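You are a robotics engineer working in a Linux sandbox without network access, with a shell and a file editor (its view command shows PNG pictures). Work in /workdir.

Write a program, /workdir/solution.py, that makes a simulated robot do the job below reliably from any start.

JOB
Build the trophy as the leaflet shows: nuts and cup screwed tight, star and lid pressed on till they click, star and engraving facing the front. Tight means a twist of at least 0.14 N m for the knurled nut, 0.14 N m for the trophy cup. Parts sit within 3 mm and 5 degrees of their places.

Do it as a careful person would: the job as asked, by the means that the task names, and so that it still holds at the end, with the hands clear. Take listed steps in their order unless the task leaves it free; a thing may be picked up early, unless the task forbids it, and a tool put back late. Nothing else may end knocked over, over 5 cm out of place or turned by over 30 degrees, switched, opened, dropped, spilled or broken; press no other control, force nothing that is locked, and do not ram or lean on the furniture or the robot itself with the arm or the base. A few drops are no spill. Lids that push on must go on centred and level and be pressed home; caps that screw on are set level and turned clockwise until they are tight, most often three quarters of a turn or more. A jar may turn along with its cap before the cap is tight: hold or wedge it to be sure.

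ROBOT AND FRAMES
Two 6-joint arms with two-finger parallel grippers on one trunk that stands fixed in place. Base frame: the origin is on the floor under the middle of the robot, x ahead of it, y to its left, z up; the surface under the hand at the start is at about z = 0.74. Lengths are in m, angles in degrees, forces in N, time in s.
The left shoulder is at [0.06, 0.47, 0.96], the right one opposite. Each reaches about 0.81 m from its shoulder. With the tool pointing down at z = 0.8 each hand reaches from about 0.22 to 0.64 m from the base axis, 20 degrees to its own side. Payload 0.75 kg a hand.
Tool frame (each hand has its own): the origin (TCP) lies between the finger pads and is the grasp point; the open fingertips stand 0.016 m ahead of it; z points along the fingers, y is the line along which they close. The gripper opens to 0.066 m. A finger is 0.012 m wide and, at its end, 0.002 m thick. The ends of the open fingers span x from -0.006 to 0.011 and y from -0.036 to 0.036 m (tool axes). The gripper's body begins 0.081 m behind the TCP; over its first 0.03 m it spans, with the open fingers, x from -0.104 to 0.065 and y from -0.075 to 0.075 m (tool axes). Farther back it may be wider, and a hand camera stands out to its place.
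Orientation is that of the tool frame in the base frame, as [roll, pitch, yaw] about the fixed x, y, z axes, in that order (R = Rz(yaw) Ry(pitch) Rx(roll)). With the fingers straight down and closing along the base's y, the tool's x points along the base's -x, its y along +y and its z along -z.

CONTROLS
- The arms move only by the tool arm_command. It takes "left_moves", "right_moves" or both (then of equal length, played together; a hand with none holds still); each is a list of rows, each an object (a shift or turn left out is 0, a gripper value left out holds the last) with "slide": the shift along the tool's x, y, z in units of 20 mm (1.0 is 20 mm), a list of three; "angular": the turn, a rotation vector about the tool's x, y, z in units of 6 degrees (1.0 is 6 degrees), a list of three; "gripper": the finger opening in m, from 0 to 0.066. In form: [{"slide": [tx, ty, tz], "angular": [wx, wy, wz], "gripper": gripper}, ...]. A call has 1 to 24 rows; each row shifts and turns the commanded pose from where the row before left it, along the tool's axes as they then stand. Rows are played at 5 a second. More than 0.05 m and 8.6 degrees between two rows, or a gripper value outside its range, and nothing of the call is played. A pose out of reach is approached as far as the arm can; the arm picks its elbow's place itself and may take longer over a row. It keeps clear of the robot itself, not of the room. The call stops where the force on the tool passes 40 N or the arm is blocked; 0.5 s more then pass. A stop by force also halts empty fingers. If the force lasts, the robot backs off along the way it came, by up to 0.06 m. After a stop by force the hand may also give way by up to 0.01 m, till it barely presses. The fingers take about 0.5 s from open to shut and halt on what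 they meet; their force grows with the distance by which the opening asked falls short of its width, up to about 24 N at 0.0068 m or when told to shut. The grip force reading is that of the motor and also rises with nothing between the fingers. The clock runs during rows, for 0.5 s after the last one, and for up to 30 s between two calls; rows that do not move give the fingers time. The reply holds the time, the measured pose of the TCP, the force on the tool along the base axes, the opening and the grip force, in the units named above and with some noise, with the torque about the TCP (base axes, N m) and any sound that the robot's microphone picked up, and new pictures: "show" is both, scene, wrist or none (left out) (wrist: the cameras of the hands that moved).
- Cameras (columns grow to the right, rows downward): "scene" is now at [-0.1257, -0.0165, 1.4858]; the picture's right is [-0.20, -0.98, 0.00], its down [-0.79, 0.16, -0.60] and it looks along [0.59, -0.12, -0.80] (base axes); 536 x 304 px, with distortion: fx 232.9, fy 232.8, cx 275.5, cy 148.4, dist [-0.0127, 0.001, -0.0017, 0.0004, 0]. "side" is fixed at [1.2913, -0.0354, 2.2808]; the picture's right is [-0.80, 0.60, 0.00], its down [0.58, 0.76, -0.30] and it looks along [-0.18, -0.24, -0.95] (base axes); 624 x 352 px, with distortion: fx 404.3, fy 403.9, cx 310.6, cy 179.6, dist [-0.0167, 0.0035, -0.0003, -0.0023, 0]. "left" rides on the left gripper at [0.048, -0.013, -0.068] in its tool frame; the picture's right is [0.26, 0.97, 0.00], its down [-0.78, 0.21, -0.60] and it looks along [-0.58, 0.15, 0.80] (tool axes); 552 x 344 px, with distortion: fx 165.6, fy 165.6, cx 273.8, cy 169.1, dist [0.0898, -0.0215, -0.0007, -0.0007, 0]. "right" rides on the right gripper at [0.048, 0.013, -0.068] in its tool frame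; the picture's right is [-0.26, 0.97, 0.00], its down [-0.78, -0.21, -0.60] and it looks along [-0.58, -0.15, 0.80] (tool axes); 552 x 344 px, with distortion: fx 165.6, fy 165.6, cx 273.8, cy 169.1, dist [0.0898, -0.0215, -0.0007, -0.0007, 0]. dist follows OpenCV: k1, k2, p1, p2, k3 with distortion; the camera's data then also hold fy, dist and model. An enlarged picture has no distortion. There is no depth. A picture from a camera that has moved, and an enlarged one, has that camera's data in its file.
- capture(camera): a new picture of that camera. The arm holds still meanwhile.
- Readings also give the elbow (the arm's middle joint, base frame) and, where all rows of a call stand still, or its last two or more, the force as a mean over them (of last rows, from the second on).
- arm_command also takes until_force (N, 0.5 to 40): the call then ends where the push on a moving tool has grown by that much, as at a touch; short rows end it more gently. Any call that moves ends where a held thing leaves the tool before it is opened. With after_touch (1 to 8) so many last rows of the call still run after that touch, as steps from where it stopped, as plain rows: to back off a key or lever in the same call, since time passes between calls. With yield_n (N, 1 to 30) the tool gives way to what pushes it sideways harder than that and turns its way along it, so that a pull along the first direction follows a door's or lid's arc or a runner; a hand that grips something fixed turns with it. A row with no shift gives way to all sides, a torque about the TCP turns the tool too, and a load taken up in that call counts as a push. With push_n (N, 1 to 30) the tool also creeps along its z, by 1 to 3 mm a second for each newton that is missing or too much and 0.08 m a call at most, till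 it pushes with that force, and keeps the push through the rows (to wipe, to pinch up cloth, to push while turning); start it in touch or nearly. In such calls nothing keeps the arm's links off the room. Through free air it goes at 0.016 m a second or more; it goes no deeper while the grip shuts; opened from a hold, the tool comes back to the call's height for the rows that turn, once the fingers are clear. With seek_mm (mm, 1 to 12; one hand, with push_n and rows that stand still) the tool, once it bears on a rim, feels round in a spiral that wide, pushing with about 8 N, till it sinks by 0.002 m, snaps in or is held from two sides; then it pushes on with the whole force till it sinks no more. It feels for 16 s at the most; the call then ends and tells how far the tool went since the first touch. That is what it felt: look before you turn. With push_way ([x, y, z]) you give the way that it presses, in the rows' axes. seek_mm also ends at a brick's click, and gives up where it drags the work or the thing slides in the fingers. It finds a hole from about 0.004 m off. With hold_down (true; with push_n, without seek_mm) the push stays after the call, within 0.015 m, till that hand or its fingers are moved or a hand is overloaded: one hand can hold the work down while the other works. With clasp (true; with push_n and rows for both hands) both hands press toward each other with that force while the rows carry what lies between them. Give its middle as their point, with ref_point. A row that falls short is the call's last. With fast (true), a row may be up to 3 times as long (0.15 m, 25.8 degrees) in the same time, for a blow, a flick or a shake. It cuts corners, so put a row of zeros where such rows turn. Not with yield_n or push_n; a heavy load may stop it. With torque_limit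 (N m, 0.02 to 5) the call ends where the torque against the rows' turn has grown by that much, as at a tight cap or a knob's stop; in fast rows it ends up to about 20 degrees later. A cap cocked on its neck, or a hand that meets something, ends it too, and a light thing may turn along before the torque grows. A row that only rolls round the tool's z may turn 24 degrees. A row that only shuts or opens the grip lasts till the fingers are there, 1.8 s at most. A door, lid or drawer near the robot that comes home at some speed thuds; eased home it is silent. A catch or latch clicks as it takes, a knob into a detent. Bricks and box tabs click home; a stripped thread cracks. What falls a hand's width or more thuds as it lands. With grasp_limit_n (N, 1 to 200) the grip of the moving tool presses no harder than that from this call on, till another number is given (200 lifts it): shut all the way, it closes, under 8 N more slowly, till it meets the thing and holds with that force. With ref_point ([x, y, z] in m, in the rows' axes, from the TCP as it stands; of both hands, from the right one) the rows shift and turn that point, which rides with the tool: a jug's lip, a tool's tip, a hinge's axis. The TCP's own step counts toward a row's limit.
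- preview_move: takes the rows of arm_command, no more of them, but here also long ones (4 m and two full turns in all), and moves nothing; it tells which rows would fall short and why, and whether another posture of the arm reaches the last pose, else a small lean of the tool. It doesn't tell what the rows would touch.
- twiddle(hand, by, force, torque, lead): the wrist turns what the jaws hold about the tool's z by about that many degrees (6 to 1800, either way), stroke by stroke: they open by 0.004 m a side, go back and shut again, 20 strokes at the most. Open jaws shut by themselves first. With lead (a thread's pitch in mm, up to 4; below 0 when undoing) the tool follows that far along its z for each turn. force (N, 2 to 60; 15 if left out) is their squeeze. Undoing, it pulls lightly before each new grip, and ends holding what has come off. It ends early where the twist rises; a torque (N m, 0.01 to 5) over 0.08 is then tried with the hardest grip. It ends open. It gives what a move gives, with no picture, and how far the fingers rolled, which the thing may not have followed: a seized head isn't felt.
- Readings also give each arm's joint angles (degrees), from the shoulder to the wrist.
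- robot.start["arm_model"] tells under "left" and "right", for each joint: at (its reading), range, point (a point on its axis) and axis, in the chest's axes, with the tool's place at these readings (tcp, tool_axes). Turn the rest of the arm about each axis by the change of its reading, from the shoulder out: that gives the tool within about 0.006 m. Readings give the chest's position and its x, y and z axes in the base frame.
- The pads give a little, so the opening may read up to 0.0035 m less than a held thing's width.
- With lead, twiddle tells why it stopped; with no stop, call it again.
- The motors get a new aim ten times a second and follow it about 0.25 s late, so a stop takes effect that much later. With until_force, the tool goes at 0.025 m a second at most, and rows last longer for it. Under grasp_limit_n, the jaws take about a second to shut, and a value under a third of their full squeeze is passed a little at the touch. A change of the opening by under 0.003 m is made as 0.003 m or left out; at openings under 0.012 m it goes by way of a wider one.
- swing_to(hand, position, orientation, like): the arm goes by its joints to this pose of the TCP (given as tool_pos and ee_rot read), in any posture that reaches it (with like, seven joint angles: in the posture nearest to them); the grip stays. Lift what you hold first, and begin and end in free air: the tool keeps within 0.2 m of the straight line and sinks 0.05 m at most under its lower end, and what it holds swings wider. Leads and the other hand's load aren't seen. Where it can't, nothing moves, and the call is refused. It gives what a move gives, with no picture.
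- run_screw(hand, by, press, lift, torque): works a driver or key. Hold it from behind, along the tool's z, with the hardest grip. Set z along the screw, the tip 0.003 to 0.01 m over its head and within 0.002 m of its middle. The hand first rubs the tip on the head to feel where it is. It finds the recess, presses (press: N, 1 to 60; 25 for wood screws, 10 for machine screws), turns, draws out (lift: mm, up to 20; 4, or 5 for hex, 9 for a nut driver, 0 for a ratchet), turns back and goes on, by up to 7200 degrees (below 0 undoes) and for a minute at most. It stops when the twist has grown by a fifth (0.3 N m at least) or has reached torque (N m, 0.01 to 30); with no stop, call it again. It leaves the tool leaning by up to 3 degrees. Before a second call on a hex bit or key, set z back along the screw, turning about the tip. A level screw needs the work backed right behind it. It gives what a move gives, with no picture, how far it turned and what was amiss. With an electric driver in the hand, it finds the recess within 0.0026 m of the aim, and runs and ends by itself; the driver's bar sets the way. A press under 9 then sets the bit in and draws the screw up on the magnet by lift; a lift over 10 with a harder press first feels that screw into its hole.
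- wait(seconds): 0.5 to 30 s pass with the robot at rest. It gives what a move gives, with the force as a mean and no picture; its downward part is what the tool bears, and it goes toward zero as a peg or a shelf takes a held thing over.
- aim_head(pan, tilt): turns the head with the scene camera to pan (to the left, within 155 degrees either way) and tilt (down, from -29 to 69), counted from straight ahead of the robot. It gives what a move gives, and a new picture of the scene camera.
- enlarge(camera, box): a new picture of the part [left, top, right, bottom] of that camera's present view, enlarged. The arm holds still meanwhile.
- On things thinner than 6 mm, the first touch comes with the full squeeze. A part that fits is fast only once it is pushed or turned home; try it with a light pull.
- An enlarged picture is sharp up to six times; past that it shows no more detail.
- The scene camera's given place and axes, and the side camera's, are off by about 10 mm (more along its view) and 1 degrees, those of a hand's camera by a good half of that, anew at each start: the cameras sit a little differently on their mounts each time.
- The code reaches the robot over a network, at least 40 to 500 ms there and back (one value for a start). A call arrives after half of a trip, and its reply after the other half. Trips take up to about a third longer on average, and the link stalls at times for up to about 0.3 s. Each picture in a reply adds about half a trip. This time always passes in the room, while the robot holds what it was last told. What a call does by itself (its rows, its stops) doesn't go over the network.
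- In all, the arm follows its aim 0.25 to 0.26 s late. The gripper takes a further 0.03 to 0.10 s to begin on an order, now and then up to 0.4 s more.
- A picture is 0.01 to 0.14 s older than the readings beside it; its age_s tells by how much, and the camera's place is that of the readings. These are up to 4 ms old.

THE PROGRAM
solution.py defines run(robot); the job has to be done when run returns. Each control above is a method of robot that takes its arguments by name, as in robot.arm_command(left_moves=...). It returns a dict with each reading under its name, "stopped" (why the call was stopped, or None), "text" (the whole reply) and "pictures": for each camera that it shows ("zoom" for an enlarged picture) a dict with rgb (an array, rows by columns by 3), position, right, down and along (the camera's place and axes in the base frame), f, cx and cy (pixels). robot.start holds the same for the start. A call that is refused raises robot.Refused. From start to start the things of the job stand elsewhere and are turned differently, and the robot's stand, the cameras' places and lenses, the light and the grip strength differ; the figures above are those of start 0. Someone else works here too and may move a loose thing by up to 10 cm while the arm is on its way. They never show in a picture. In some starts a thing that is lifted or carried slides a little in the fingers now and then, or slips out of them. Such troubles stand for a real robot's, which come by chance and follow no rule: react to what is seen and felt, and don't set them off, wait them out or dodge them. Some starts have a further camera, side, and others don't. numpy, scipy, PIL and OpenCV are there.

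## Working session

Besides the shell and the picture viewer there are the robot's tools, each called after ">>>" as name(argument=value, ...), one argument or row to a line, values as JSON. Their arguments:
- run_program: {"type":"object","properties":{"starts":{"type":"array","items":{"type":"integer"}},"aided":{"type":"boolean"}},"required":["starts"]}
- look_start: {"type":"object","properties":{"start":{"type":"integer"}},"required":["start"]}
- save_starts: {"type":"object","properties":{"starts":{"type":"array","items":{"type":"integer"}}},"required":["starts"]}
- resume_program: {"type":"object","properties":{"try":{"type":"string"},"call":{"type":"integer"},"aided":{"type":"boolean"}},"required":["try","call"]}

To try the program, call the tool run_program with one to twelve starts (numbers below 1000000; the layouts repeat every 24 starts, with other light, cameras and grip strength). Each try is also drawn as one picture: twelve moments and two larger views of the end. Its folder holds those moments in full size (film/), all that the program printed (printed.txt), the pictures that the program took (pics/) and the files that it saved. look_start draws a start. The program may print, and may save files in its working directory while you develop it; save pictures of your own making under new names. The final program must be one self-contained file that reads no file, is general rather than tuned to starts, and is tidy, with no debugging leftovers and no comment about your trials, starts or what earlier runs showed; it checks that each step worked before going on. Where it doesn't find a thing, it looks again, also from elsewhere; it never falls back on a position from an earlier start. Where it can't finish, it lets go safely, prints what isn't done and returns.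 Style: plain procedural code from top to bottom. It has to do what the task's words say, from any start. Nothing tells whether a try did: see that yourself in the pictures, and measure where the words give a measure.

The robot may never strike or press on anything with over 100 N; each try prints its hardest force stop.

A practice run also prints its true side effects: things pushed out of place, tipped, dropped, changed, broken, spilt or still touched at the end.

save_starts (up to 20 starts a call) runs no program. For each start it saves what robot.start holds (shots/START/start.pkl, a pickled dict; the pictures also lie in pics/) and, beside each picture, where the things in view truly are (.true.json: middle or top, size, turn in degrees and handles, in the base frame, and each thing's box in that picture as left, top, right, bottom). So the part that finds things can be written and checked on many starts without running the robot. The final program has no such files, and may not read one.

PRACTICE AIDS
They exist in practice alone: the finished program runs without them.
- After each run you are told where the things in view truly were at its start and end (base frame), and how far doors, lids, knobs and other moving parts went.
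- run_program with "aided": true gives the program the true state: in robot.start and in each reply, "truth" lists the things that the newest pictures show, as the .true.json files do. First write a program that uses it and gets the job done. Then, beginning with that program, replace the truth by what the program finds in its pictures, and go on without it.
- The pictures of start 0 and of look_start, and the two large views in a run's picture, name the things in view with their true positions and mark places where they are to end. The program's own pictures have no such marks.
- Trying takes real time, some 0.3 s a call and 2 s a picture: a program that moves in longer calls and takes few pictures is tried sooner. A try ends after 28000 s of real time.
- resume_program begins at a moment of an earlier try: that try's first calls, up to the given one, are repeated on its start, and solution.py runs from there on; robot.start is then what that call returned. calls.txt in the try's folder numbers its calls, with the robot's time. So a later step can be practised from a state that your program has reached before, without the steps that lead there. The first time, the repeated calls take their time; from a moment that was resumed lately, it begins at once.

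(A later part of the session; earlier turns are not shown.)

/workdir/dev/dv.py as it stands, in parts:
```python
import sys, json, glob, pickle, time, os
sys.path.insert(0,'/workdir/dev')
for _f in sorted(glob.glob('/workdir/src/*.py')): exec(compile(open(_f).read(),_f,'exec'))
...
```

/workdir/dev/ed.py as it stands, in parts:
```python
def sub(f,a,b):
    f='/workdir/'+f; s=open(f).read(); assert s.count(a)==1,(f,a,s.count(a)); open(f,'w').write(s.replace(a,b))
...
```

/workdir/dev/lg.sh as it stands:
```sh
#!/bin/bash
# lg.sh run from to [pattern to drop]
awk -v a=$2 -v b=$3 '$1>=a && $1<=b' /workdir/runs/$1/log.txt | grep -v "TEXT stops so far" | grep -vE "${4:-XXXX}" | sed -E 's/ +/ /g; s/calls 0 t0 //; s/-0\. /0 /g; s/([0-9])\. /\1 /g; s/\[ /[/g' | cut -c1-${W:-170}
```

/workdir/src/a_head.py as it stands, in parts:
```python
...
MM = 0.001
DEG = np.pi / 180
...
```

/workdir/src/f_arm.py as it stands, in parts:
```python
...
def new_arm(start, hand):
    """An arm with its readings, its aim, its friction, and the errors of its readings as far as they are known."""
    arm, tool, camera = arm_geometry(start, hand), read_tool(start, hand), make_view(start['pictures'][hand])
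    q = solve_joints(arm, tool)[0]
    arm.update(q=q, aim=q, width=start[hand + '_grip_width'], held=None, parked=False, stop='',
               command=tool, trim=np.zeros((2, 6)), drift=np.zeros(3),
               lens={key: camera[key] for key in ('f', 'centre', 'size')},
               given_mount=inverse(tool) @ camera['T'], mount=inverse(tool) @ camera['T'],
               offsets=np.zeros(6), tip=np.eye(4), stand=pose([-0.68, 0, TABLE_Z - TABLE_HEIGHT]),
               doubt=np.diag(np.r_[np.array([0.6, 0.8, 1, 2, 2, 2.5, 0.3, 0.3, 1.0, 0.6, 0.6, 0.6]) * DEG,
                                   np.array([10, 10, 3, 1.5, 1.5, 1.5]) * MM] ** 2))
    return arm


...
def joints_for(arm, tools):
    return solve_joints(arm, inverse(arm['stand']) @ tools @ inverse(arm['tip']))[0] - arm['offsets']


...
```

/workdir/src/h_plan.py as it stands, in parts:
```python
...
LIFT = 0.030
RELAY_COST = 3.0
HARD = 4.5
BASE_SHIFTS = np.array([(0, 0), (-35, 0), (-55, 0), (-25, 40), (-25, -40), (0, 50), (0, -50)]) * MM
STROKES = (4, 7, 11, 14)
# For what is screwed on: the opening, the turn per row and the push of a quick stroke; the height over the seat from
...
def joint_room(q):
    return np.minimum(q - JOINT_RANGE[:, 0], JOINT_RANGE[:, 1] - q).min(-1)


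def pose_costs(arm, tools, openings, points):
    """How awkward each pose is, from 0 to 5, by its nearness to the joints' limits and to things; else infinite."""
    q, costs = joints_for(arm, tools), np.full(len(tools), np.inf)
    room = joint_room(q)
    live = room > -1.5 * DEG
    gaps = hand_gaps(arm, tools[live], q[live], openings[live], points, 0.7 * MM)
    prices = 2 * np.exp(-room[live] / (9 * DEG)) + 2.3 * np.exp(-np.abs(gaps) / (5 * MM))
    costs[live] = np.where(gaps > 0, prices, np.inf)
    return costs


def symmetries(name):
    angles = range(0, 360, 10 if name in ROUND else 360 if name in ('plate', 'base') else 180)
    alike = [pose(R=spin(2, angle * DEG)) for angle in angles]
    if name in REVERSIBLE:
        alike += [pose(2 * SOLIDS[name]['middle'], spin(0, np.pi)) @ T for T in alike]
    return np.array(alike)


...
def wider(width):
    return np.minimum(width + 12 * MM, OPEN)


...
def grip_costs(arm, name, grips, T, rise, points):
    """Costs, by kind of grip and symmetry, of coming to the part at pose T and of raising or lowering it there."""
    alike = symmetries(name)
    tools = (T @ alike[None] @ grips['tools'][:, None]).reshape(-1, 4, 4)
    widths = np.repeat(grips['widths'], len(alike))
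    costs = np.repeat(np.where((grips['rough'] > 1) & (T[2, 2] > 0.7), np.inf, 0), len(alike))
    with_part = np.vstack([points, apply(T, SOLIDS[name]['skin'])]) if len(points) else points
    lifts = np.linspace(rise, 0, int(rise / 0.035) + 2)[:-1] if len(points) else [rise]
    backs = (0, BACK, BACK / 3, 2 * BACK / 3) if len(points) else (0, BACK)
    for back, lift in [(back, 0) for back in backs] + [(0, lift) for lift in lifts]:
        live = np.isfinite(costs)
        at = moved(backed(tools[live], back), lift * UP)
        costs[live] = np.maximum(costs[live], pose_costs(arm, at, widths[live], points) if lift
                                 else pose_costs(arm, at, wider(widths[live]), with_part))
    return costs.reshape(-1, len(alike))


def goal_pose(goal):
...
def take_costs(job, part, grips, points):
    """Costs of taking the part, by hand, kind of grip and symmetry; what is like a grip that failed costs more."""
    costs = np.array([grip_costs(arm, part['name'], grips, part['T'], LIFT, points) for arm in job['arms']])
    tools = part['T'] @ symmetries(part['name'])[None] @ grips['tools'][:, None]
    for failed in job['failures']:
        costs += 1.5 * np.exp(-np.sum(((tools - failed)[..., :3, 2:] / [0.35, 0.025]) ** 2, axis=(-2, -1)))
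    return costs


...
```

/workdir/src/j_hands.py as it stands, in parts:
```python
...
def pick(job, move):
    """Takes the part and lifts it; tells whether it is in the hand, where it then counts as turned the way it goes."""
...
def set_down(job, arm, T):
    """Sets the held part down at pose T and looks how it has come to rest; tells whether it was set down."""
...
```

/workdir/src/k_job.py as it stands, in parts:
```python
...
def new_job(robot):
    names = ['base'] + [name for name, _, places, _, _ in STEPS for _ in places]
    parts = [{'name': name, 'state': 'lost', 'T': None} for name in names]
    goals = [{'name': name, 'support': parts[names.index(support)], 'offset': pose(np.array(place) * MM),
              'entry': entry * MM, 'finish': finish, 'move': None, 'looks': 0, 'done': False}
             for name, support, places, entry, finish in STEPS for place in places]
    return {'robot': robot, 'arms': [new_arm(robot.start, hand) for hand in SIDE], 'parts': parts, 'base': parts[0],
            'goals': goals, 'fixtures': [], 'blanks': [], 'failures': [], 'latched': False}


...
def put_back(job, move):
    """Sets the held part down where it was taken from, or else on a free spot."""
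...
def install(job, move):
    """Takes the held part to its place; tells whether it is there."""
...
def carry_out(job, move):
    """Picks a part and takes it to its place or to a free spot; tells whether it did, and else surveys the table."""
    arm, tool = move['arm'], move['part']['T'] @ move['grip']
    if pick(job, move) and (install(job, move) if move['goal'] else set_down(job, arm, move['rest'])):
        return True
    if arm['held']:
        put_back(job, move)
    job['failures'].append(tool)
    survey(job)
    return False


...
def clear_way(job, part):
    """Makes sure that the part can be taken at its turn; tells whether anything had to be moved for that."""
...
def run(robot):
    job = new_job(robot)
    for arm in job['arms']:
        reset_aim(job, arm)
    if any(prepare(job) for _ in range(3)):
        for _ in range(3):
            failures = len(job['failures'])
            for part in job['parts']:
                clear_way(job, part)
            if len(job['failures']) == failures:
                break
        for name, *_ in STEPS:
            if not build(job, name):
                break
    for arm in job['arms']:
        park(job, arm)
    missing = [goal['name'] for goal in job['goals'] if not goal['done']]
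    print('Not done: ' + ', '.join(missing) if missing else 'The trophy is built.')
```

```bash
cd /workdir && cp -r src src_bak_5 && cat > /tmp/e1.py <<'EOF'
import sys; sys.path.insert(0,'/workdir/dev')
from ed import *
sub('src/h_plan.py','''    """How awkward each pose is, from 0 to 5, by its nearness to the joints' limits and to things; else infinite."""
    q, costs = joints_for(arm, tools), np.full(len(tools), np.inf)
    room = joint_room(q)
    live = room > -1.5 * DEG
''','''    """How awkward each pose is, by its nearness to the joints' limits and to things; infinite where it can't be taken.

    The hand's camera must not look up so far that it loses sight of the mat."""
    q, costs = joints_for(arm, tools), np.full(len(tools), np.inf)
    room, gaze = joint_room(q), tools[:, 2, :3] @ arm['mount'][:3, 2] - HIGHEST_GAZE
    live = (room > -1.5 * DEG) & (gaze < 0)
''')
sub('src/h_plan.py','''    prices = 2 * np.exp(-room[live] / (9 * DEG)) + 2.3 * np.exp(-np.abs(gaps) / (5 * MM))
''','''    prices = 2 * np.exp(-room[live] / (9 * DEG)) + 2.3 * np.exp(-np.abs(gaps) / (5 * MM)) + np.exp(gaze[live] / 0.1)
''')
sub('src/h_plan.py','''HARD = 4.5
''','''HARD = 4.5
HIGHEST_GAZE = 0.18
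''')
sub('src/h_plan.py','''    """Costs, by kind of grip and symmetry, of coming to the part at pose T and of raising or lowering it there."""
''','''    """Costs, by kind of grip and symmetry, of coming to the part at pose T and of raising or lowering it there.

    A pose like one in which the arm has failed costs more."""
''')
sub('src/h_plan.py','''                                 else pose_costs(arm, at, wider(widths[live]), with_part))
''','''                                 else pose_costs(arm, at, wider(widths[live]), with_part))
    for failed in arm['failures']:
        costs += 1.5 * np.exp(-np.sum(((tools - failed)[:, :3, 2:] / [0.35, 0.025]) ** 2, axis=(1, 2)))
''')
sub('src/h_plan.py','''    """Costs of taking the part, by hand, kind of grip and symmetry; what is like a grip that failed costs more."""
    costs = np.array([grip_costs(arm, part['name'], grips, part['T'], LIFT, points) for arm in job['arms']])
    tools = part['T'] @ symmetries(part['name'])[None] @ grips['tools'][:, None]
    for failed in job['failures']:
        costs += 1.5 * np.exp(-np.sum(((tools - failed)[..., :3, 2:] / [0.35, 0.025]) ** 2, axis=(-2, -1)))
    return costs
''','''    """Costs of taking the part, by hand, kind of grip and symmetry."""
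    return np.array([grip_costs(arm, part['name'], grips, part['T'], LIFT, points) for arm in job['arms']])
''')
sub('src/f_arm.py',"held=None, parked=False, stop='',","held=None, parked=False, stop='', failures=[],")
sub('src/k_job.py',"'blanks': [], 'failures': [], 'latched'","'blanks': [], 'latched'")
sub('src/k_job.py','''    arm, tool = move['arm'], move['part']['T'] @ move['grip']
    if pick(job, move) and (install(job, move) if move['goal'] else set_down(job, arm, move['rest'])):
        return True
    if arm['held']:
        put_back(job, move)
    job['failures'].append(tool)
''','''    arm, tool = move['arm'], move['part']['T'] @ move['grip']
    if pick(job, move):
        tool = move['rest'] @ move['grip']
        if install(job, move) if move['goal'] else set_down(job, arm, move['rest']):
            return True
    if arm['held']:
        put_back(job, move)
    arm['failures'].append(tool)
''')
sub('src/k_job.py','''            failures = len(job['failures'])
            for part in job['parts']:
                clear_way(job, part)
            if len(job['failures']) == failures:
''','''            failures = [len(arm['failures']) for arm in job['arms']]
            for part in job['parts']:
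                clear_way(job, part)
            if [len(arm['failures']) for arm in job['arms']] == failures:
''')
EOF
./py /tmp/e1.py; grep -n "failures" src/*.py dev/*.py; cat dev/full.py dev/ws.py dev/ns.py dev/t_plan.py
(./py dev/t_plan2.py 0 1 2 3 4 5 6 7 8 9 > /tmp/plan_a.txt 2>&1 &) ; (./py dev/t_plan2.py 10 11 12 13 14 15 16 17 18 19 > /tmp/plan_b.txt 2>&1 &)
```

```text
src/f_arm.py:53:    arm.update(q=q, aim=q, width=start[hand + '_grip_width'], held=None, parked=False, stop='', failures=[],
src/h_plan.py:165:    for failed in arm['failures']:
src/k_job.py:202:    arm['failures'].append(tool)
src/k_job.py:286:            failures = [len(arm['failures']) for arm in job['arms']]
src/k_job.py:289:            if [len(arm['failures']) for arm in job['arms']] == failures:
dev/t_plan.py:14:        job['home']=job['base']['T']; job['failures']=[]
dev/t_plan.py:23:    job['base']['state']='placed'; job['home']=job['base']['T']=pose([-.145,0,0]); job['failures']=[]; return job
_run=run
_build=build
def build(job,name):
    say('==== STEP',name); save(job,'before_'+name); r=_build(job,name); print(name,r,'%.0f'%DEV['clock'],end='; '); return r
_carry_out=carry_out
def carry_out(job,move):
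    r=_carry_out(job,move)
    if not r: print('[fail %s @%d]'%(move['part']['name'],DEV['n']),end=' ')
    return r
if NOSCREW:
    def screw(job,goal):
        part=goal['move']['part']; s=plan_stroke(job,part); goal['offset']=shifted(goal['offset'],6.3*MM*UP); return True
@guarded
def run(robot): _run(Spy(robot))
NOSCREW=False
NOSCREW=True
from dv import *
from truth import things
import os
class Fake: pass
def true_pose(t,m):
    n=NAMES[t['name']]
    R=spin(2,(t['yaw']+90)*DEG)@spin(1,t['tilt']*DEG)
    return n,R
def fake_job(s):
    from looks import load
    if not os.path.exists(f'/tmp/found{s}.pkl'):
        job=load(sorted(glob.glob(f'runs/*_start{s}/state_*prepared.pkl'))[-1])[0]; job['blanks']=[]
        for g,h in zip(job['goals'],new_job(type('R',(),{'start':pickle.load(open(f'shots/{s}/start.pkl','rb'))}))['goals']): g.update(offset=h['offset'],entry=h['entry'],move=None)
        job['home']=job['base']['T']; job['failures']=[]
        return job
    stand,leaf,found,start=pickle.load(open(f'/tmp/found{s}.pkl','rb'))
    r=Fake(); r.start=pickle.load(open(f'shots/{s}/start.pkl','rb')); job=new_job(r); job['fixtures']=[(leaf,np.eye(4))]
    pl=[x for x in things(s) if 'plate' in x['name']][0]['centre']
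    for a in job['arms']: a['stand']=pose(-np.array([pl[0]+.11,pl[1]-.3,.752]))
    for f in found:
        p=[p for p in job['parts'] if p['name']==f['name'] and p['state']=='lost'][0]; p['T']=f['T']; p['state']='loose'
    job['fixtures'] += [(SUPPORTS[part['name']], nearest_rest(part['name'], part['T'])) for part in parts_that_are(job, 'loose') if part['name'] in SUPPORTS]
    job['base']['state']='placed'; job['home']=job['base']['T']=pose([-.145,0,0]); job['failures']=[]; return job
def describe(arm,tool):
    z=tool[:3,2]; q=joints_for(arm,tool)/DEG
    return 'az%d ln%d%s'%(np.degrees(np.arctan2(z[1],z[0])),np.degrees(np.arccos(-z[2])),' UP' if tool[2,0]>0.05 else '')+' q'+str(q.round().astype(int).tolist()).replace(' ','')
def plan_all(job,verbose=True):
    out=[]
    for name,*_ in STEPS:
        for n in range(8):
            goals=[g for g in job['goals'] if g['name']==name and not g['done']]
            if not goals: break
            if not parts_that_are(job,'loose',name): out.append('LOST '+name); break
            t=time.time(); m=plan_move(job,[p for p in job['parts'] if p['name']==name and p['state']=='loose'],goals); t=time.time()-t
            if m is None: print('  NO PLAN',name); out.append('NO '+name); break
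            arm,part=m['arm'],m['part']; a=part['T']@m['grip']; T=m['rest']@m['turn']; b=T@m['grip']; msg=''
            t2=time.time()
            for other in job['arms']:
                if other is not arm: other['q']=solve_joints(other,pose([0.28,0.52*SIDE[other['hand']],1.05],np.diag([-1,1,-1])))[0]
            c=route(job,arm,joints_for(arm,backed(a)),wider(m['width'])); msg+=' r%s'%(c and len(c))
            arm['q']=joints_for(arm,shifted(a,LIFT*UP)); arm['held']=part; part['state']='held'; part['in hand']=inverse(m['grip'])
            c=route(job,arm,joints_for(arm,shifted(b,UP*(m['goal']['entry']+.012 if m['goal'] else LIFT))),m['width']); msg+=' r%s'%(c and len(c))
            arm['q']=joints_for(arm,backed(b)); arm['held']=None
            if verbose: print(' ',name,arm['hand'][0],'%.1f'%m['cost'],'t%.1f+%.1f'%(t,time.time()-t2),'h%d'%(apply(m['grip'],PAD)[2]*1000),describe(arm,a),'->',describe(arm,b),'' if m['goal'] else 'RELAY %s t%d'%((T[:2,3]*1000).round(),tilt_of(T)/DEG),msg)
            out.append('%s%s%.1f%s'%(name[:4],arm['hand'][0].upper() if m['goal'] else '~',m['cost'],' NOROUTE' if 'None' in msg else ''))
            part['T']=m['rest']; part['state']='placed' if m['goal'] else 'loose'
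            if m['goal']: m['goal']['done']=True
        for g in job['goals']:
            if g['name']==name and not g['done']:
                p=[p for p in job['parts'] if p['name']==name and p['state']!='placed'][0]; p['T']=goal_pose(g); p['state']='placed'; g['done']=True
    return out
if __name__=='__main__':
    for s in [int(a) for a in sys.argv[1:]]:
        t=time.time(); print(s,' '.join(plan_all(fake_job(s),len(sys.argv)<4)),'%.0fs'%(time.time()-t))
```

```bash
cd /workdir && W=170 dev/lg.sh 032_start1 92 131 "reg |has_room|steer|travel" | head -70; echo ======; W=170 dev/lg.sh 032_start11 156 176 "reg |has_room|steer|travel"
```

```text
 92 192 321 fit base_from_head base sh0.84 n781 su1 moved [0.3 0 -0.1 0 0 0.1] at [-144.5 0.2 -0.4] tilt 0.0 t0.0
 92 192 321 base_from_head calls 1 t1 base [-144.5 0.2] yaw 0.1 (known [-144.8 0.3] 0.0) TRUE [([0.51, -0.115, 0.821], -90.0, 0)]
 96 202 344 fit measure_held star sh0.88 n216 su2 moved [-0.2 0 1.3 -0.1 -0.1 -0.2] at [-136.2 -3.7 44.5] tilt 0.8 t0.0
 96 202 344 fit measure_held star sh0.88 n216 su0 moved [-0.2 0 1.4 -0.1 -0.1 -0.2] at [-136.2 -3.7 44.5] tilt 0.8 t0.1
 96 202 344 fit measure_held star sh0.79 n215 su1 moved [0.3 0.2 0.6 -0.3 0.4 0.2] at [-136.1 -3.6 43.7] tilt 1.3 t0.0
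 97 204 348 glide calls 1 t4 left [0.9 -0.5 0.4 0 -0.1 -0.2]
 99 204 351 fit measure_held star sh0.88 n217 su1 moved [-0.4 -0.2 0.7 0.2 -0.4 -0.3] at [-131.4 -1 50 ] tilt 0.7 t0.0
 99 204 351 fit measure_held star sh0.89 n217 su0 moved [-0.4 -0.2 0.7 0.3 -0.4 -0.2] at [-131.4 -0.9 50 ] tilt 0.7 t0.1
 99 204 351 fit measure_held star sh0.84 n216 su0 moved [0 0 0.2 0 0.1 -0.7] at [-131.2 -0.9 49.5] tilt 0.1 t0.0
 101 207 355 settle calls 2 t4 True left [0.1 0 -0.4 -0.4 0 -0.1]
 104 210 365 enter calls 5 t14 True at [1 0.4 5.1 0.1 -0.4 -0.1]
 104 210 365 thread_on calls 12 t44 -> True
 106 210 367 fit measure_held star sh0.87 n217 su1 moved [-0.4 -0.2 0.5 0.5 -0.1 0.8] at [-131.4 0 34.1] tilt 0.9 t0.0
 106 210 367 fit measure_held star sh0.87 n217 su0 moved [-0.5 -0.2 0.5 0.3 -0.2 0.5] at [-131.4 -0.1 34.2] tilt 0.9 t0.1
 106 210 367 fit measure_held star sh0.83 n216 su0 moved [-0.1 -0.1 0.1 0 0.1 -0.2] at [-131.2 -0.2 33.8] tilt 0.4 t0.0
 107 212 372 bear_down calls 1 t4 F8 at [1 0.4 2.1 0.3 -0.5 0.6] w [9.4 8.7 7.8 0.03 0.32 0.1 ]
 108 212 375 bear_down calls 1 t3 F16 at [1.1 0.2 1.8 -0.1 -0.7 0.5] w [2.6 -2.6 21.8 0 0.19 0.32]
 109 214 379 bear_down calls 1 t4 F21 at [1.3 0.1 1.6 0 -0.7 0.4] w [5.1 0.2 24.3 0.07 -0.06 0.38]
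 110 215 384 bear_down calls 1 t5 F26 at [1.1 0.1 1.7 -0.1 -0.6 0 ] w [1.3 -4.3 29.1 0.13 -0.42 0.22]
 111 216 389 bear_down calls 1 t5 F30 at [1.3 0.1 1.6 0.1 -0.7 -0.2] w [3.5 -3.3 34.8 0.09 0.17 0.5 ]
 111 216 389 press calls 5 t21 -> None
 113 218 400 set_grip calls 1 t5 38.2 -> 38.2
 114 221 402 glide calls 1 t3 left [3.4 3.1 1.7 0.3 -0.3 -0.2]
 115 221 403 fit <genexpr> star sh0.89 n249 su0 moved [0.3 -0.2 0.8 -0.1 0.3 -0.1] at [-130.6 0 32.2] tilt 0.3 t0.1
 115 221 403 height_on_place star 2.39 at [0.1 -0.3 2.4 0 0 -0.1] TRUE [([0.524, -0.115, 0.814], 90.0, 0)]
 115 221 403 judge calls 1 t1 star felt False done False
 115 221 403 carry_out calls 33 t111 -> True
 116 221 404 fit base_from_head base sh0.85 n390 su0 moved [0.2 -0.2 0 0 0 0.1] at [-144.6 0.1 -0.3] tilt 0.0 t0.0
 116 221 404 base_from_head calls 1 t1 base [-144.6 0.1] yaw 0.1 (known [-144.8 0.3] 0.0) TRUE [([0.51, -0.115, 0.821], -90.0, 0)]
 118 223 407 fit <genexpr> star sh0.90 n250 su0 moved [0.1 0.1 0.2 -0.1 0.4 0 ] at [-130.7 0 32.3] tilt 0.4 t0.0
 118 223 407 height_on_place star 2.57 at [0 -0.3 2.6 0 0 -0.1] TRUE [([0.524, -0.115, 0.814], 90.0, 0)]
 118 223 407 judge calls 1 t1 star felt False done False
 119 225 409 glide calls 1 t3 left [0.3 0.4 -0.3 0.1 -0.2 0.3]
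 119 225 409 settle True left [0.3 0.5 -0.3 0.1 -0.2 0.3]
 120 227 412 glide calls 1 t2 left [-0.8 0.3 0 0.1 -0.1 0 ]
 120 227 412 settle True left [-0.8 0.3 0 0.1 -0.1 0 ]
 121 228 414 set_grip calls 1 t2 0.0 -> 24.2
 121 228 414 take_hold calls 3 t7 -> True
 123 228 417 fit measure_held star sh0.87 n218 su5 moved [1.9 0.8 0.9 0 0.9 0.6] at [-130.7 0 31.6] tilt 0.9 t0.0
 123 228 417 fit measure_held star sh0.86 n218 su0 moved [1.8 0.8 1 -0.5 0.6 -0.3] at [-130.6 -0.2 31.7] tilt 0.8 t0.1
 123 228 417 fit measure_held star sh0.85 n218 su3 moved [1.8 0.7 0.9 -0.3 1 0.3] at [-130.8 -0.2 31.7] tilt 1.0 t0.0
 124 229 421 bear_down calls 1 t4 F8 at [1.2 0.3 2.6 -0.3 1 -0.2] w [4.2 3.9 11.8 0.13 0.22 0.14]
 125 230 424 bear_down calls 1 t3 F16 at [0.9 -0.3 2.4 -0.7 0.7 -0.3] w [6.3 3.4 19.1 0.12 0.07 0.28]
 126 231 427 TEXT heard: snap
 126 231 427 SOUND heard snap
 126 231 427 bear_down calls 1 t3 F21 at [0.5 -0.4 1.6 -0.7 0.5 -0.6] w [9 1.9 22.1 0.17 -0.15 0.14]
 127 232 431 bear_down calls 1 t4 F24 at [0.6 -0.3 1.4 -0.6 0.5 -0.6] w [6.8 2.5 25.6 0.21 -0.53 0.03]
 127 232 431 press calls 4 t14 -> None
 129 235 442 set_grip calls 1 t7 38.2 -> 38.2
 130 237 445 glide calls 1 t4 left [-1.1 -0.3 0.9 0.1 -0.2 -0.2]
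 131 237 447 fit <genexpr> star sh0.89 n254 su0 moved [-0.1 -0.2 -0.3 -0.1 0.3 -0.6] at [-131 0 30.9] tilt 0.3 t0.0
 131 237 447 height_on_place star 1.11 at [-0.3 -0.3 1.1 0 0 -0.6] TRUE [([0.524, -0.115, 0.813], 89.0, 0)]
 131 237 447 judge calls 1 t1 star felt False done True
 131 237 447 finish calls 16 t43 
 131 237 447 build calls 70 t256 -> True
 131 237 447 ==== STEP foot
 131 237 456 plan_move calls 0 t9 == foot right 3.3 h7 az118 ln32 q[41,40,99,46,44,-110] -> az90 ln32 q[23,44,80,38,50,-88] 
======
 159 378 697 fit measure_held star sh0.80 n196 su4 moved [-1.1 0.2 -1 -0.4 0.6 -0.6] at [-136.5 -0.3 49.4] tilt 1.1 t0.0
 159 378 697 fit measure_held star sh0.80 n197 su0 moved [-1.1 0.2 -1 -0.4 0.7 -0.6] at [-136.5 -0.4 49.4] tilt 1.1 t0.1
 159 378 697 fit measure_held star sh0.58 n195 su2 moved [-1 0.3 -0.4 -0.2 -0.7 -0.7] at [-135.7 -0.1 50 ] tilt 0.8 t0.0
 162 382 704 settle calls 3 t7 True left [0 0.6 0.3 0.1 0 0.2]
 165 385 715 enter calls 6 t18 True at [1.3 0.3 3.7 0 0.7 -0.2]
 165 385 715 thread_on calls 11 t44 -> True
 167 385 718 fit measure_held star sh0.81 n197 su0 moved [0 0.1 0.4 0.1 0.2 -0.8] at [-132.9 0.4 33.8] tilt 1.1 t0.0
 167 385 718 fit measure_held star sh0.81 n197 su0 moved [0 0 0 0 0.1 0 ] at [-132.9 0.2 33.4] tilt 1.0 t0.1
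 167 385 718 fit measure_held star sh0.80 n198 su0 moved [0.1 0 0.1 0.1 0.3 -0.8] at [-132.9 0.3 33.5] tilt 1.2 t0.0
 168 387 723 bear_down calls 1 t4 F8 at [1.1 0.7 1.2 -0.1 -0.2 -0.9] w [12.2 -15.5 7.2 0.2 -0.12 0.34]
 169 388 727 bear_down calls 1 t5 F16 at [1 0.5 0.2 -0.4 -0.4 -0.8] w [10.5 -8.3 18.3 -0.18 -0.13 -0.06]
 170 389 732 bear_down calls 1 t4 F21 at [1 0.6 0 -0.3 -0.7 -0.9] w [12.5 -11.8 23.6 0.01 -0.28 0.28]
 171 390 736 bear_down calls 1 t5 F26 at [1.1 0.6 -0.1 -0.5 -0.9 -0.9] w [9.9 -10.2 30 0.16 -0.17 0.21]
 172 391 741 bear_down calls 1 t4 F30 at [1.1 0.6 -0.2 -0.5 -1.1 -0.9] w [6.4 -3.3 33.9 0.1 -0.37 0.14]
 172 391 741 press calls 5 t23 -> None
 174 394 749 TEXT heard: snap
 174 394 749 SOUND heard snap
 174 394 749 set_grip calls 1 t3 38.3 -> 38.1
 175 396 753 glide calls 1 t4 left [-1.9 -0.4 -0.9 0.1 -0.1 -0.2]
 176 396 754 fit <genexpr> star sh0.84 n245 su1 moved [0.3 0.3 0.2 -0.1 0.5 -0.4] at [-132.4 0.9 30 ] tilt 0.5 t0.0
 176 396 754 height_on_place star 0.17 at [0 0.3 0.2 0 0 -0.4] TRUE [([0.522, -0.014, 0.813], 93.0, 0)]
 176 396 754 judge calls 1 t1 star felt False done True
 176 396 754 carry_out calls 31 t118 -> True
 176 396 754 build calls 70 t341 -> True
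 176 396 754 ==== STEP foot
 176 396 762 plan_move calls 0 t8 == foot left 3.4 h7 az-123 ln31 q[-42,39,100,-49,46,117] -> az-26 ln32 q[-45,48,71,17,32,-33] 
```

```bash
cd /workdir && cat src/c_models.py; sed -n 60,105p src/f_arm.py
```

```text
# ---------------------------------------------------------------- the parts and the hand

def star_solid():
    radii = np.tile([20.6, 9.45], 5)
    angles = np.pi / 2 + np.arange(10) * np.pi / 5
    flat = prism(np.c_[radii * np.cos(angles), 40.3 + radii * np.sin(angles)], -3.4, 3.4, 1.5)
    facing_x = pose(R=np.array([[0, 0, 1], [1, 0, 0], [0, 1, 0]]))
    return joined(lathe([(12.8, 0), (12.8, 11), (2.6, 16), (2.6, 32)], [(4.2, 0)]), placed(flat, facing_x))


def rod(x, y, low, high):
    return lathe([(2.5, low), (2.5, high)], at=(x, y, 0), sides=24)


SOLIDS = {
    'base': joined(block((-55, 55), (-85, 85), (3, 30)), block((-44.8, -33.2), (-45.6, 45.6), (30, 38)),
                   rod(14, -56, 30, 137.5), rod(14, 56, 30, 137.5), rod(14, 0, 30, 38)),
    'deck': joined(block((-26, 26), (-78, 78), (0, 14)), rod(0, 0, 14, 78)),
    'plate': joined(block((-2, 2), (-40, 40), (0, 32), 2.0)),
    'star': star_solid(),
    'foot': joined(lathe([(23, 0), (23, 7.5), (18.3, 12)], [(3.4, 12), (5.1, 0)])),
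    'tall column': joined(lathe([(17.2, 0), (17.2, 70)], [(5, 0), (5, 70)])),
    'short column': joined(lathe([(13.2, 0), (13.2, 32)], [(5, 0), (5, 32)])),
    'nut': joined(lathe([(12.1, 0), (12.1, 13)], [(4.1, 0), (4.1, 13)])),
    'riser': joined(lathe([(18, 0), (18, 7.8), (14.2, 14)], [(3.4, 14), (5.1, 0)])),
    'collar': joined(lathe([(19, 0), (19, 8)], [(5.1, 0), (5.1, 8)])),
    'cup': joined(lathe([(16.8, 0), (7.6, 15), (7.6, 21), (17.3, 25.4), (22.8, 32.6), (27, 46.3), (27, 66)],
                        [(23.4, 66), (4.1, 0)])),
    'lid': joined(lathe([(21.2, 0), (21.2, 5.7), (28, 5.7), (28, 8.6), (15.7, 15.9), (3.9, 18), (3.9, 21.2),
                         (7.9, 24.7), (7.9, 33.6), (4, 39)])),
}
ROUND = {'foot', 'tall column', 'short column', 'nut', 'riser', 'collar', 'cup', 'lid'}
REVERSIBLE = {'tall column', 'short column', 'nut', 'collar'}
DECK_REST = 0.008
BASE_TOP = 0.030
SUPPORTS = {'plate': joined(block((-11, 11), (-24, 24), (0, 7.5))),
            'deck': joined(block((-31, 31), (-43, -34), (-8, -0.5)), block((-31, 31), (34, 43), (-8, -0.5)))}
PITCH = 0.001


def hull_solid(*clouds):
    pieces = [convex_piece(np.array(c, float) * MM) for c in clouds]
    return joined({'pieces': pieces, 'edges': np.zeros((0, 13)), 'skin': np.vstack([p['corners'] for p in pieces])})


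def slab(section, half):
    return [(x, y, z) for x, z in section for y in (-half, half)]


def finger_solid(side):
    """One finger in the tool's frame, with the inner face of its tip on the plane y = 0."""
    rings = [[(x, side * y, z) for x in (x0, x1) for y in (y0, y1)] for z, x0, x1, y0, y1 in FINGER_SECTIONS]
    return hull_solid(rings[0] + rings[1], rings[1] + rings[2] + rings[3] + rings[4])


def hand_body(side):
    """Rail, drive, wrist, the housing on the back and the hand camera, which sits off to one side."""
    camera = [(x, side * 14 + y, z) for x, z in ((39, -80), (52, -66), (65, -80), (52, -94)) for y in (-14, 14)]
    return hull_solid(slab([(-23, -75), (21, -75), (21, -106), (-23, -106)], 76),
                      slab([(-39, -83), (31, -98), (31, -106), (28, -200), (-28, -200), (-39, -132)], 30),
                      slab([(-114, -115), (-103, -91), (-60, -109), (-38, -110), (-38, -132), (-73, -135)], 25),
                      camera, slab([(20, -80), (45, -78), (45, -90), (20, -92)], 20))


FINGER_SECTIONS = ((16, -1.9, 7.6, 0, 2.6), (-36, -20.5, 18.2, 5.2, 24.8), (-50, -27, 27, 5.2, 28),
                   (-59, -27, 27, 5.5, 28), (-76, -19, 19, 5.5, 28))
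FINGERS = {side: finger_solid(side) for side in (1, -1)}
SIDE = {'left': 1, 'right': -1}
HAND_BODY = {hand: hand_body(-side) for hand, side in SIDE.items()}
FOREARM = hull_solid(slab([(-30, 25), (30, 25), (32, -280), (-32, -280)], 36))
OPEN = 0.066


def fingers_at(tool, opening):
    return [(FINGERS[side], tool @ pose([0, side * opening / 2, 0])) for side in (1, -1)]


def finger_rows(opening, eye):
    """The straight edges of the fingertips that show well from the eye, in the tool's frame."""
    rows = []
    for side in (1, -1):
        tip, root = ((np.array([[x0, y0, z], [x1, y0, z], [x1, y1, z]]) * MM + [0, opening / 2, 0]) * [1, side, 1]
                     for z, x0, x1, y0, y1 in FINGER_SECTIONS[:2])
        root = tip + 0.68 * (root - tip)
        lines = [(tip[1], root[1]), (tip[2], root[2])]
        if side * np.cross(tip[1] - tip[0], root[0] - tip[0]) @ (eye - tip[0]) < 0:
            lines = [(tip[0], tip[1]), (tip[0], root[0]), (tip[2], root[2])]
        rows += [np.r_[p, unit(b - a), 0] for a, b in lines for p in along(a, b, 1.2 * MM)[1:-1]]
    return np.array(rows)


    return arm


def tool_at(arm, q):
    """Where the tool truly is when the joints read q."""
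    return arm['stand'] @ forward(arm, q + arm['offsets'])[0] @ arm['tip']


def tool_now(arm):
    return tool_at(arm, arm['q'])


def joints_for(arm, tools):
    return solve_joints(arm, inverse(arm['stand']) @ tools @ inverse(arm['tip']))[0] - arm['offsets']


def joint_slopes(arm, q, point):
    """How the point, which rides with the tool, shifts and turns with each joint."""
    _, points, axes = forward(arm, q + arm['offsets'])
    axes = axes @ arm['stand'][:3, :3].T
    return np.vstack([np.cross(axes, point - apply(arm['stand'], points)).T, axes.T])


def error_slopes(arm):
    """How the tool moves with the errors: joint offsets, turns of the stand and of the tip, shifts of both."""
    tool, none = tool_now(arm), np.zeros((3, 3))
    lever = np.cross(np.eye(3), tool[:3, 3] - apply(arm['stand'], arm['shoulder'])).T
    return np.hstack([joint_slopes(arm, arm['q'], tool[:3, 3]),
                      np.block([[lever, none, np.eye(3), tool[:3, :3]], [np.eye(3), tool[:3, :3], none, none]])])


def learn_errors(arm, tool, covariance):
    """Takes in a measured pose of the tool, whose covariance includes what was known before (a Kalman step)."""
    slopes = error_slopes(arm)
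    expected = slopes @ arm['doubt'] @ slopes.T
    gain = arm['doubt'] @ slopes.T @ np.linalg.inv(expected)
    news = np.linalg.inv(covariance) - np.linalg.inv(expected)
    news = np.linalg.solve(np.eye(6) + news @ spread(0.3 * MM, 0.08 * DEG), news)
    arm['doubt'] = arm['doubt'] + gain @ (np.linalg.inv(np.linalg.inv(expected) + news) - expected) @ gain.T
    for _ in range(3):
        step = gain @ difference(tool, tool_now(arm))
        arm['offsets'] = arm['offsets'] + step[:6]
        arm['stand'] = nudged(arm['stand'], np.r_[step[12:15], step[6:9]], apply(arm['stand'], arm['shoulder']))
        arm['tip'] = arm['tip'] @ pose(step[15:], turn(step[9:12]))
```

```bash
cd /workdir && cat src/g_motion.py
```

```text
# ---------------------------------------------------------------- moving
# Each joint trails its aim: it sags under the arm's weight, and friction holds it back whichever way it goes.
# The aims run ahead by that much. Moves that touch nothing trim the estimate, and tell the drift: by how much the
# commanded position has to lie beside the one that the aims stand for.

SAG = np.array([0.30, 0.18, 0.12, 0.70, 0.45, 2.0]) * DEG
GIVE = np.array([0.29, 0.29, 0.19, 0.80, 0.45, 2.0]) * DEG
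FRICTION = np.array([0.12, 0.42, 0.35, 0.12, 0.22, 0.10]) * DEG
TRIM_SPREAD = np.array([0.15, 0.50, 0.30, 0.50, 0.40, 0.60]) * DEG
LEAST_STEP = np.array([0.03, 0.05, 0.06, 0.10, 0.08, 0.15]) * DEG


def lags(arm, q):
    """The aim less the angle for each joint, as it moves backward (first row) and forward (second row)."""
    tool, points, axes = forward(arm, q)
    middles = np.array([points[1:3].mean(0), points[2:4].mean(0), points[3] + 0.075 * tool[:3, 2]])
    weights = np.array([7.8, 7.4, 8.3]) * (np.arange(6)[:, None] <= [1, 2, 5])
    load = np.einsum('jm,jmk,jk->j', weights, np.cross(UP, middles - points[:, None]), axes)
    band = FRICTION + np.eye(6)[1] * 0.09 * DEG * abs(load[1])
    return np.array([-band, band]) - SAG * load + arm['trim']


def joint_steps(arm, corners, pace, swing=7 * DEG):
    """Joint angles along a line through the corners, so close that the tool moves by the pace at the most."""
    path = []
    for a, b in zip(corners, corners[1:]):
        tools = [forward(arm, a + (b - a) * share)[0] for share in np.linspace(0, 1, 9)]
        moves = np.array([difference(after, before) for before, after in zip(tools, tools[1:])])
        count = 8 * max(np.linalg.norm(moves[:, :3], axis=1).max() / pace,
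                        np.linalg.norm(moves[:, 3:], axis=1).max() / swing, np.abs(b - a).max() / (16 * swing))
        path += [a + (b - a) * share for share in np.linspace(0, 1, int(count) + 2)[1:]]
    return path


def listen(job, reply):
    """Notes whether a push fit was last heard to click home or to pop loose."""
    for sound in re.findall('snap|click|pop', str(reply.get('heard'))):
        job['latched'] = sound != 'pop'
    return reply


def take_reading(job, arm, reply):
    hand = arm['hand']
    arm['q'], arm['width'] = solve_joints(arm, read_tool(reply, hand))[0], reply[hand + '_grip_width']
    arm['wrench'] = np.r_[reply[hand + '_ft_force'], reply[hand + '_ft_torque']]
    listen(job, reply)


def reset_aim(job, arm):
    """Gives the motors a known aim, at which the arm stays where it is."""
    arm['aim'] = arm['q'] + lags(arm, arm['q']).mean(0)
    tool, like = shifted(forward(arm, arm['aim'])[0], arm['drift']), np.insert(arm['aim'] * arm['signs'], 2, 0) / DEG
    angles = Rotation.from_matrix(tool[:3, :3]).as_euler('xyz', degrees=True)
    try:
        take_reading(job, arm, job['robot'].swing_to(hand=arm['hand'], position=tool[:3, 3].tolist(),
                                                     orientation=angles.tolist(), like=like.tolist()))
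        arm['command'] = tool
    except job['robot'].Refused:
        arm['aim'], arm['command'] = arm['q'], forward(arm, arm['q'])[0]


def rows_to(arm, aims, speed=1.0):
    """The rows that take the joints' aims through these; a speed over 1 needs a fast call."""
    aims = joint_steps(arm, [arm['aim']] + aims, 0.045 * speed, 8.3 * DEG * speed)
    tools = [arm['command']] + [shifted(forward(arm, aim)[0], arm['drift']) for aim in aims]
    steps = [inverse(before) @ after for before, after in zip(tools, tools[1:])]
    arm['aim'], arm['command'], arm['parked'] = aims[-1], tools[-1], False
    return [{'slide': (step[:3, 3] / 0.02).tolist(), 'angular': (rotvec(step[:3, :3]) / (6 * DEG)).tolist()}
            for step in steps]


def play(job, arm, rows, **options):
    """Sends the rows; tells whether they were played to their end."""
    for first in range(0, len(rows), 24):
        try:
            reply = job['robot'].arm_command(**{arm['hand'] + '_moves': rows[first:first + 24]}, **options)
            take_reading(job, arm, reply)
            arm['stop'] = reply['stopped'] or ('out of reach' if 'out of reach' in reply['text'] else '')
        except job['robot'].Refused as refusal:
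            arm['stop'] = 'refused: %s' % refusal
        if arm['stop']:
            reset_aim(job, arm)
            return False
    return True


def set_grip(job, arm, opening):
    play(job, arm, [{'gripper': float(opening)}])
    return arm['width']


def aims_along(arm, start, path, push=np.zeros(6)):
    """The aims with which the joints go through the path and push with these torques; their last angles and ways."""
    wanted, ways, aim, aims = start, np.zeros(6), arm['aim'], []
    for q, torques in zip(path, np.broadcast_to(push, (len(path), 6))):
        moving = np.abs(q - wanted) > LEAST_STEP
        wanted, ways = np.where(moving, q, wanted), np.where(moving, np.sign(q - wanted), ways)
        back, ahead = lags(arm, wanted)
        inset = np.minimum((ahead - back) / 2, 0.4 * DEG)
        leads = np.where(ways == 0, np.sign(torques), ways)
        aim = np.select([leads < 0, leads > 0], [wanted + back, wanted + ahead],
                        np.clip(aim, wanted + back + inset, wanted + ahead - inset))
        aims.append(aim + GIVE * torques)
    return aims, wanted, ways


def learn_lags(arm, wanted, ways):
    shares = np.array([np.select([ways == way, ways == -way], [0.6, 0.3]) for way in (-1, 1)])
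    trim = arm['trim'] + shares * (wanted - arm['q'])
    slopes = np.linalg.pinv(joint_slopes(arm, arm['q'], tool_now(arm)[:3, 3]))[:, :3]
    weighed = slopes.T / TRIM_SPREAD ** 2
    step = np.linalg.solve(weighed @ slopes + np.eye(3) / MM ** 2, weighed @ trim.mean(0)) / 2
    step = (arm['drift'] + step.clip(-1.5 * MM, 1.5 * MM)).clip(-6 * MM, 6 * MM) - arm['drift']
    arm['drift'], arm['aim'] = arm['drift'] + step, arm['aim'] - slopes @ step
    arm['trim'] = (trim - slopes @ step).clip(-0.7 * DEG, 0.7 * DEG)


def follow(job, arm, path, opening=None, free=True, push=np.zeros(6), **options):
    """Takes the joints through the path, setting the opening as it begins; free says that nothing is touched."""
    aims, wanted, ways = aims_along(arm, arm['q'], path, push)
    rows = rows_to(arm, aims)
    if opening is not None:
        rows[0]['gripper'] = float(opening)
    played = play(job, arm, rows, **options)
    if played and free:
        learn_lags(arm, wanted, ways)
    return played


def eased(start, path):
    """The path with its last step slowed down and a moment of rest after it."""
    last = ([start] + path)[-2]
    return path[:-1] + [last + (path[-1] - last) * share for share in (0.65, 0.9, 1, 1)]


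def glide(job, arm, tool, pace=8 * MM, free=True, opening=None, force=np.zeros(3)):
    """Moves the tool along a straight line, ready to pull with this force."""
    start = tool_now(arm)
    count = int(np.linalg.norm(difference(tool, start) * np.r_[1, 1, 1, 0.15, 0.15, 0.15]) / pace) + 1
    path = [joints_for(arm, between(start, tool, share)) for share in np.linspace(0, 1, count + 1)[1:]]
    push = joint_slopes(arm, arm['q'], apply(start, PAD))[:3].T @ force
    return follow(job, arm, eased(arm['q'], path), opening, free, push)


def miss_at(arm, tool, spot):
    """What is still missing to the tool's pose, as a shift of the spot (given in the tool's frame) and a turn."""
    return difference(tool @ pose(spot), tool_now(arm) @ pose(spot))


def steer(job, arm, tool, spot, tolerances, free=True, push=np.zeros(6)):
    """One short step toward the pose. Shoulder and elbow, which stick, are left at rest if the others can do it."""
    slopes = joint_slopes(arm, arm['q'], apply(tool_now(arm), spot))
    scaled, miss, options = slopes / tolerances[:, None], miss_at(arm, tool, spot) / tolerances, []
    for shoulder, elbow in product((0, 1), (0, 1)):
        used = scaled * [1, shoulder, elbow, 1, 1, 1]
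        step = np.linalg.solve(used.T @ used + np.eye(6) / (6 * DEG) ** 2, used.T @ miss)
        options.append((np.sum((used @ step - miss) ** 2) + 0.6 * shoulder + elbow, step))
    q = arm['q'] + min(options, key=lambda option: option[0])[1]
    return follow(job, arm, [q, q], None, free, slopes.T @ push)


def tolerance(level, height, angle):
    return np.array([level * MM, level * MM, height * MM, angle * DEG, angle * DEG, angle * DEG])


def settle(job, arm, tool, spot, tolerances, tries=6, free=True):
    """Steers the tool to the pose by its readings; tells whether the spot and the turn came within the tolerances."""
    for _ in range(tries):
        if np.all(np.abs(miss_at(arm, tool, spot)) < tolerances):
            return True
        if np.abs(miss_at(arm, tool, spot)[:3]).max() > 0.03 or not steer(job, arm, tool, spot, tolerances, free):
            return False
    return np.all(np.abs(miss_at(arm, tool, spot)) < tolerances)
```

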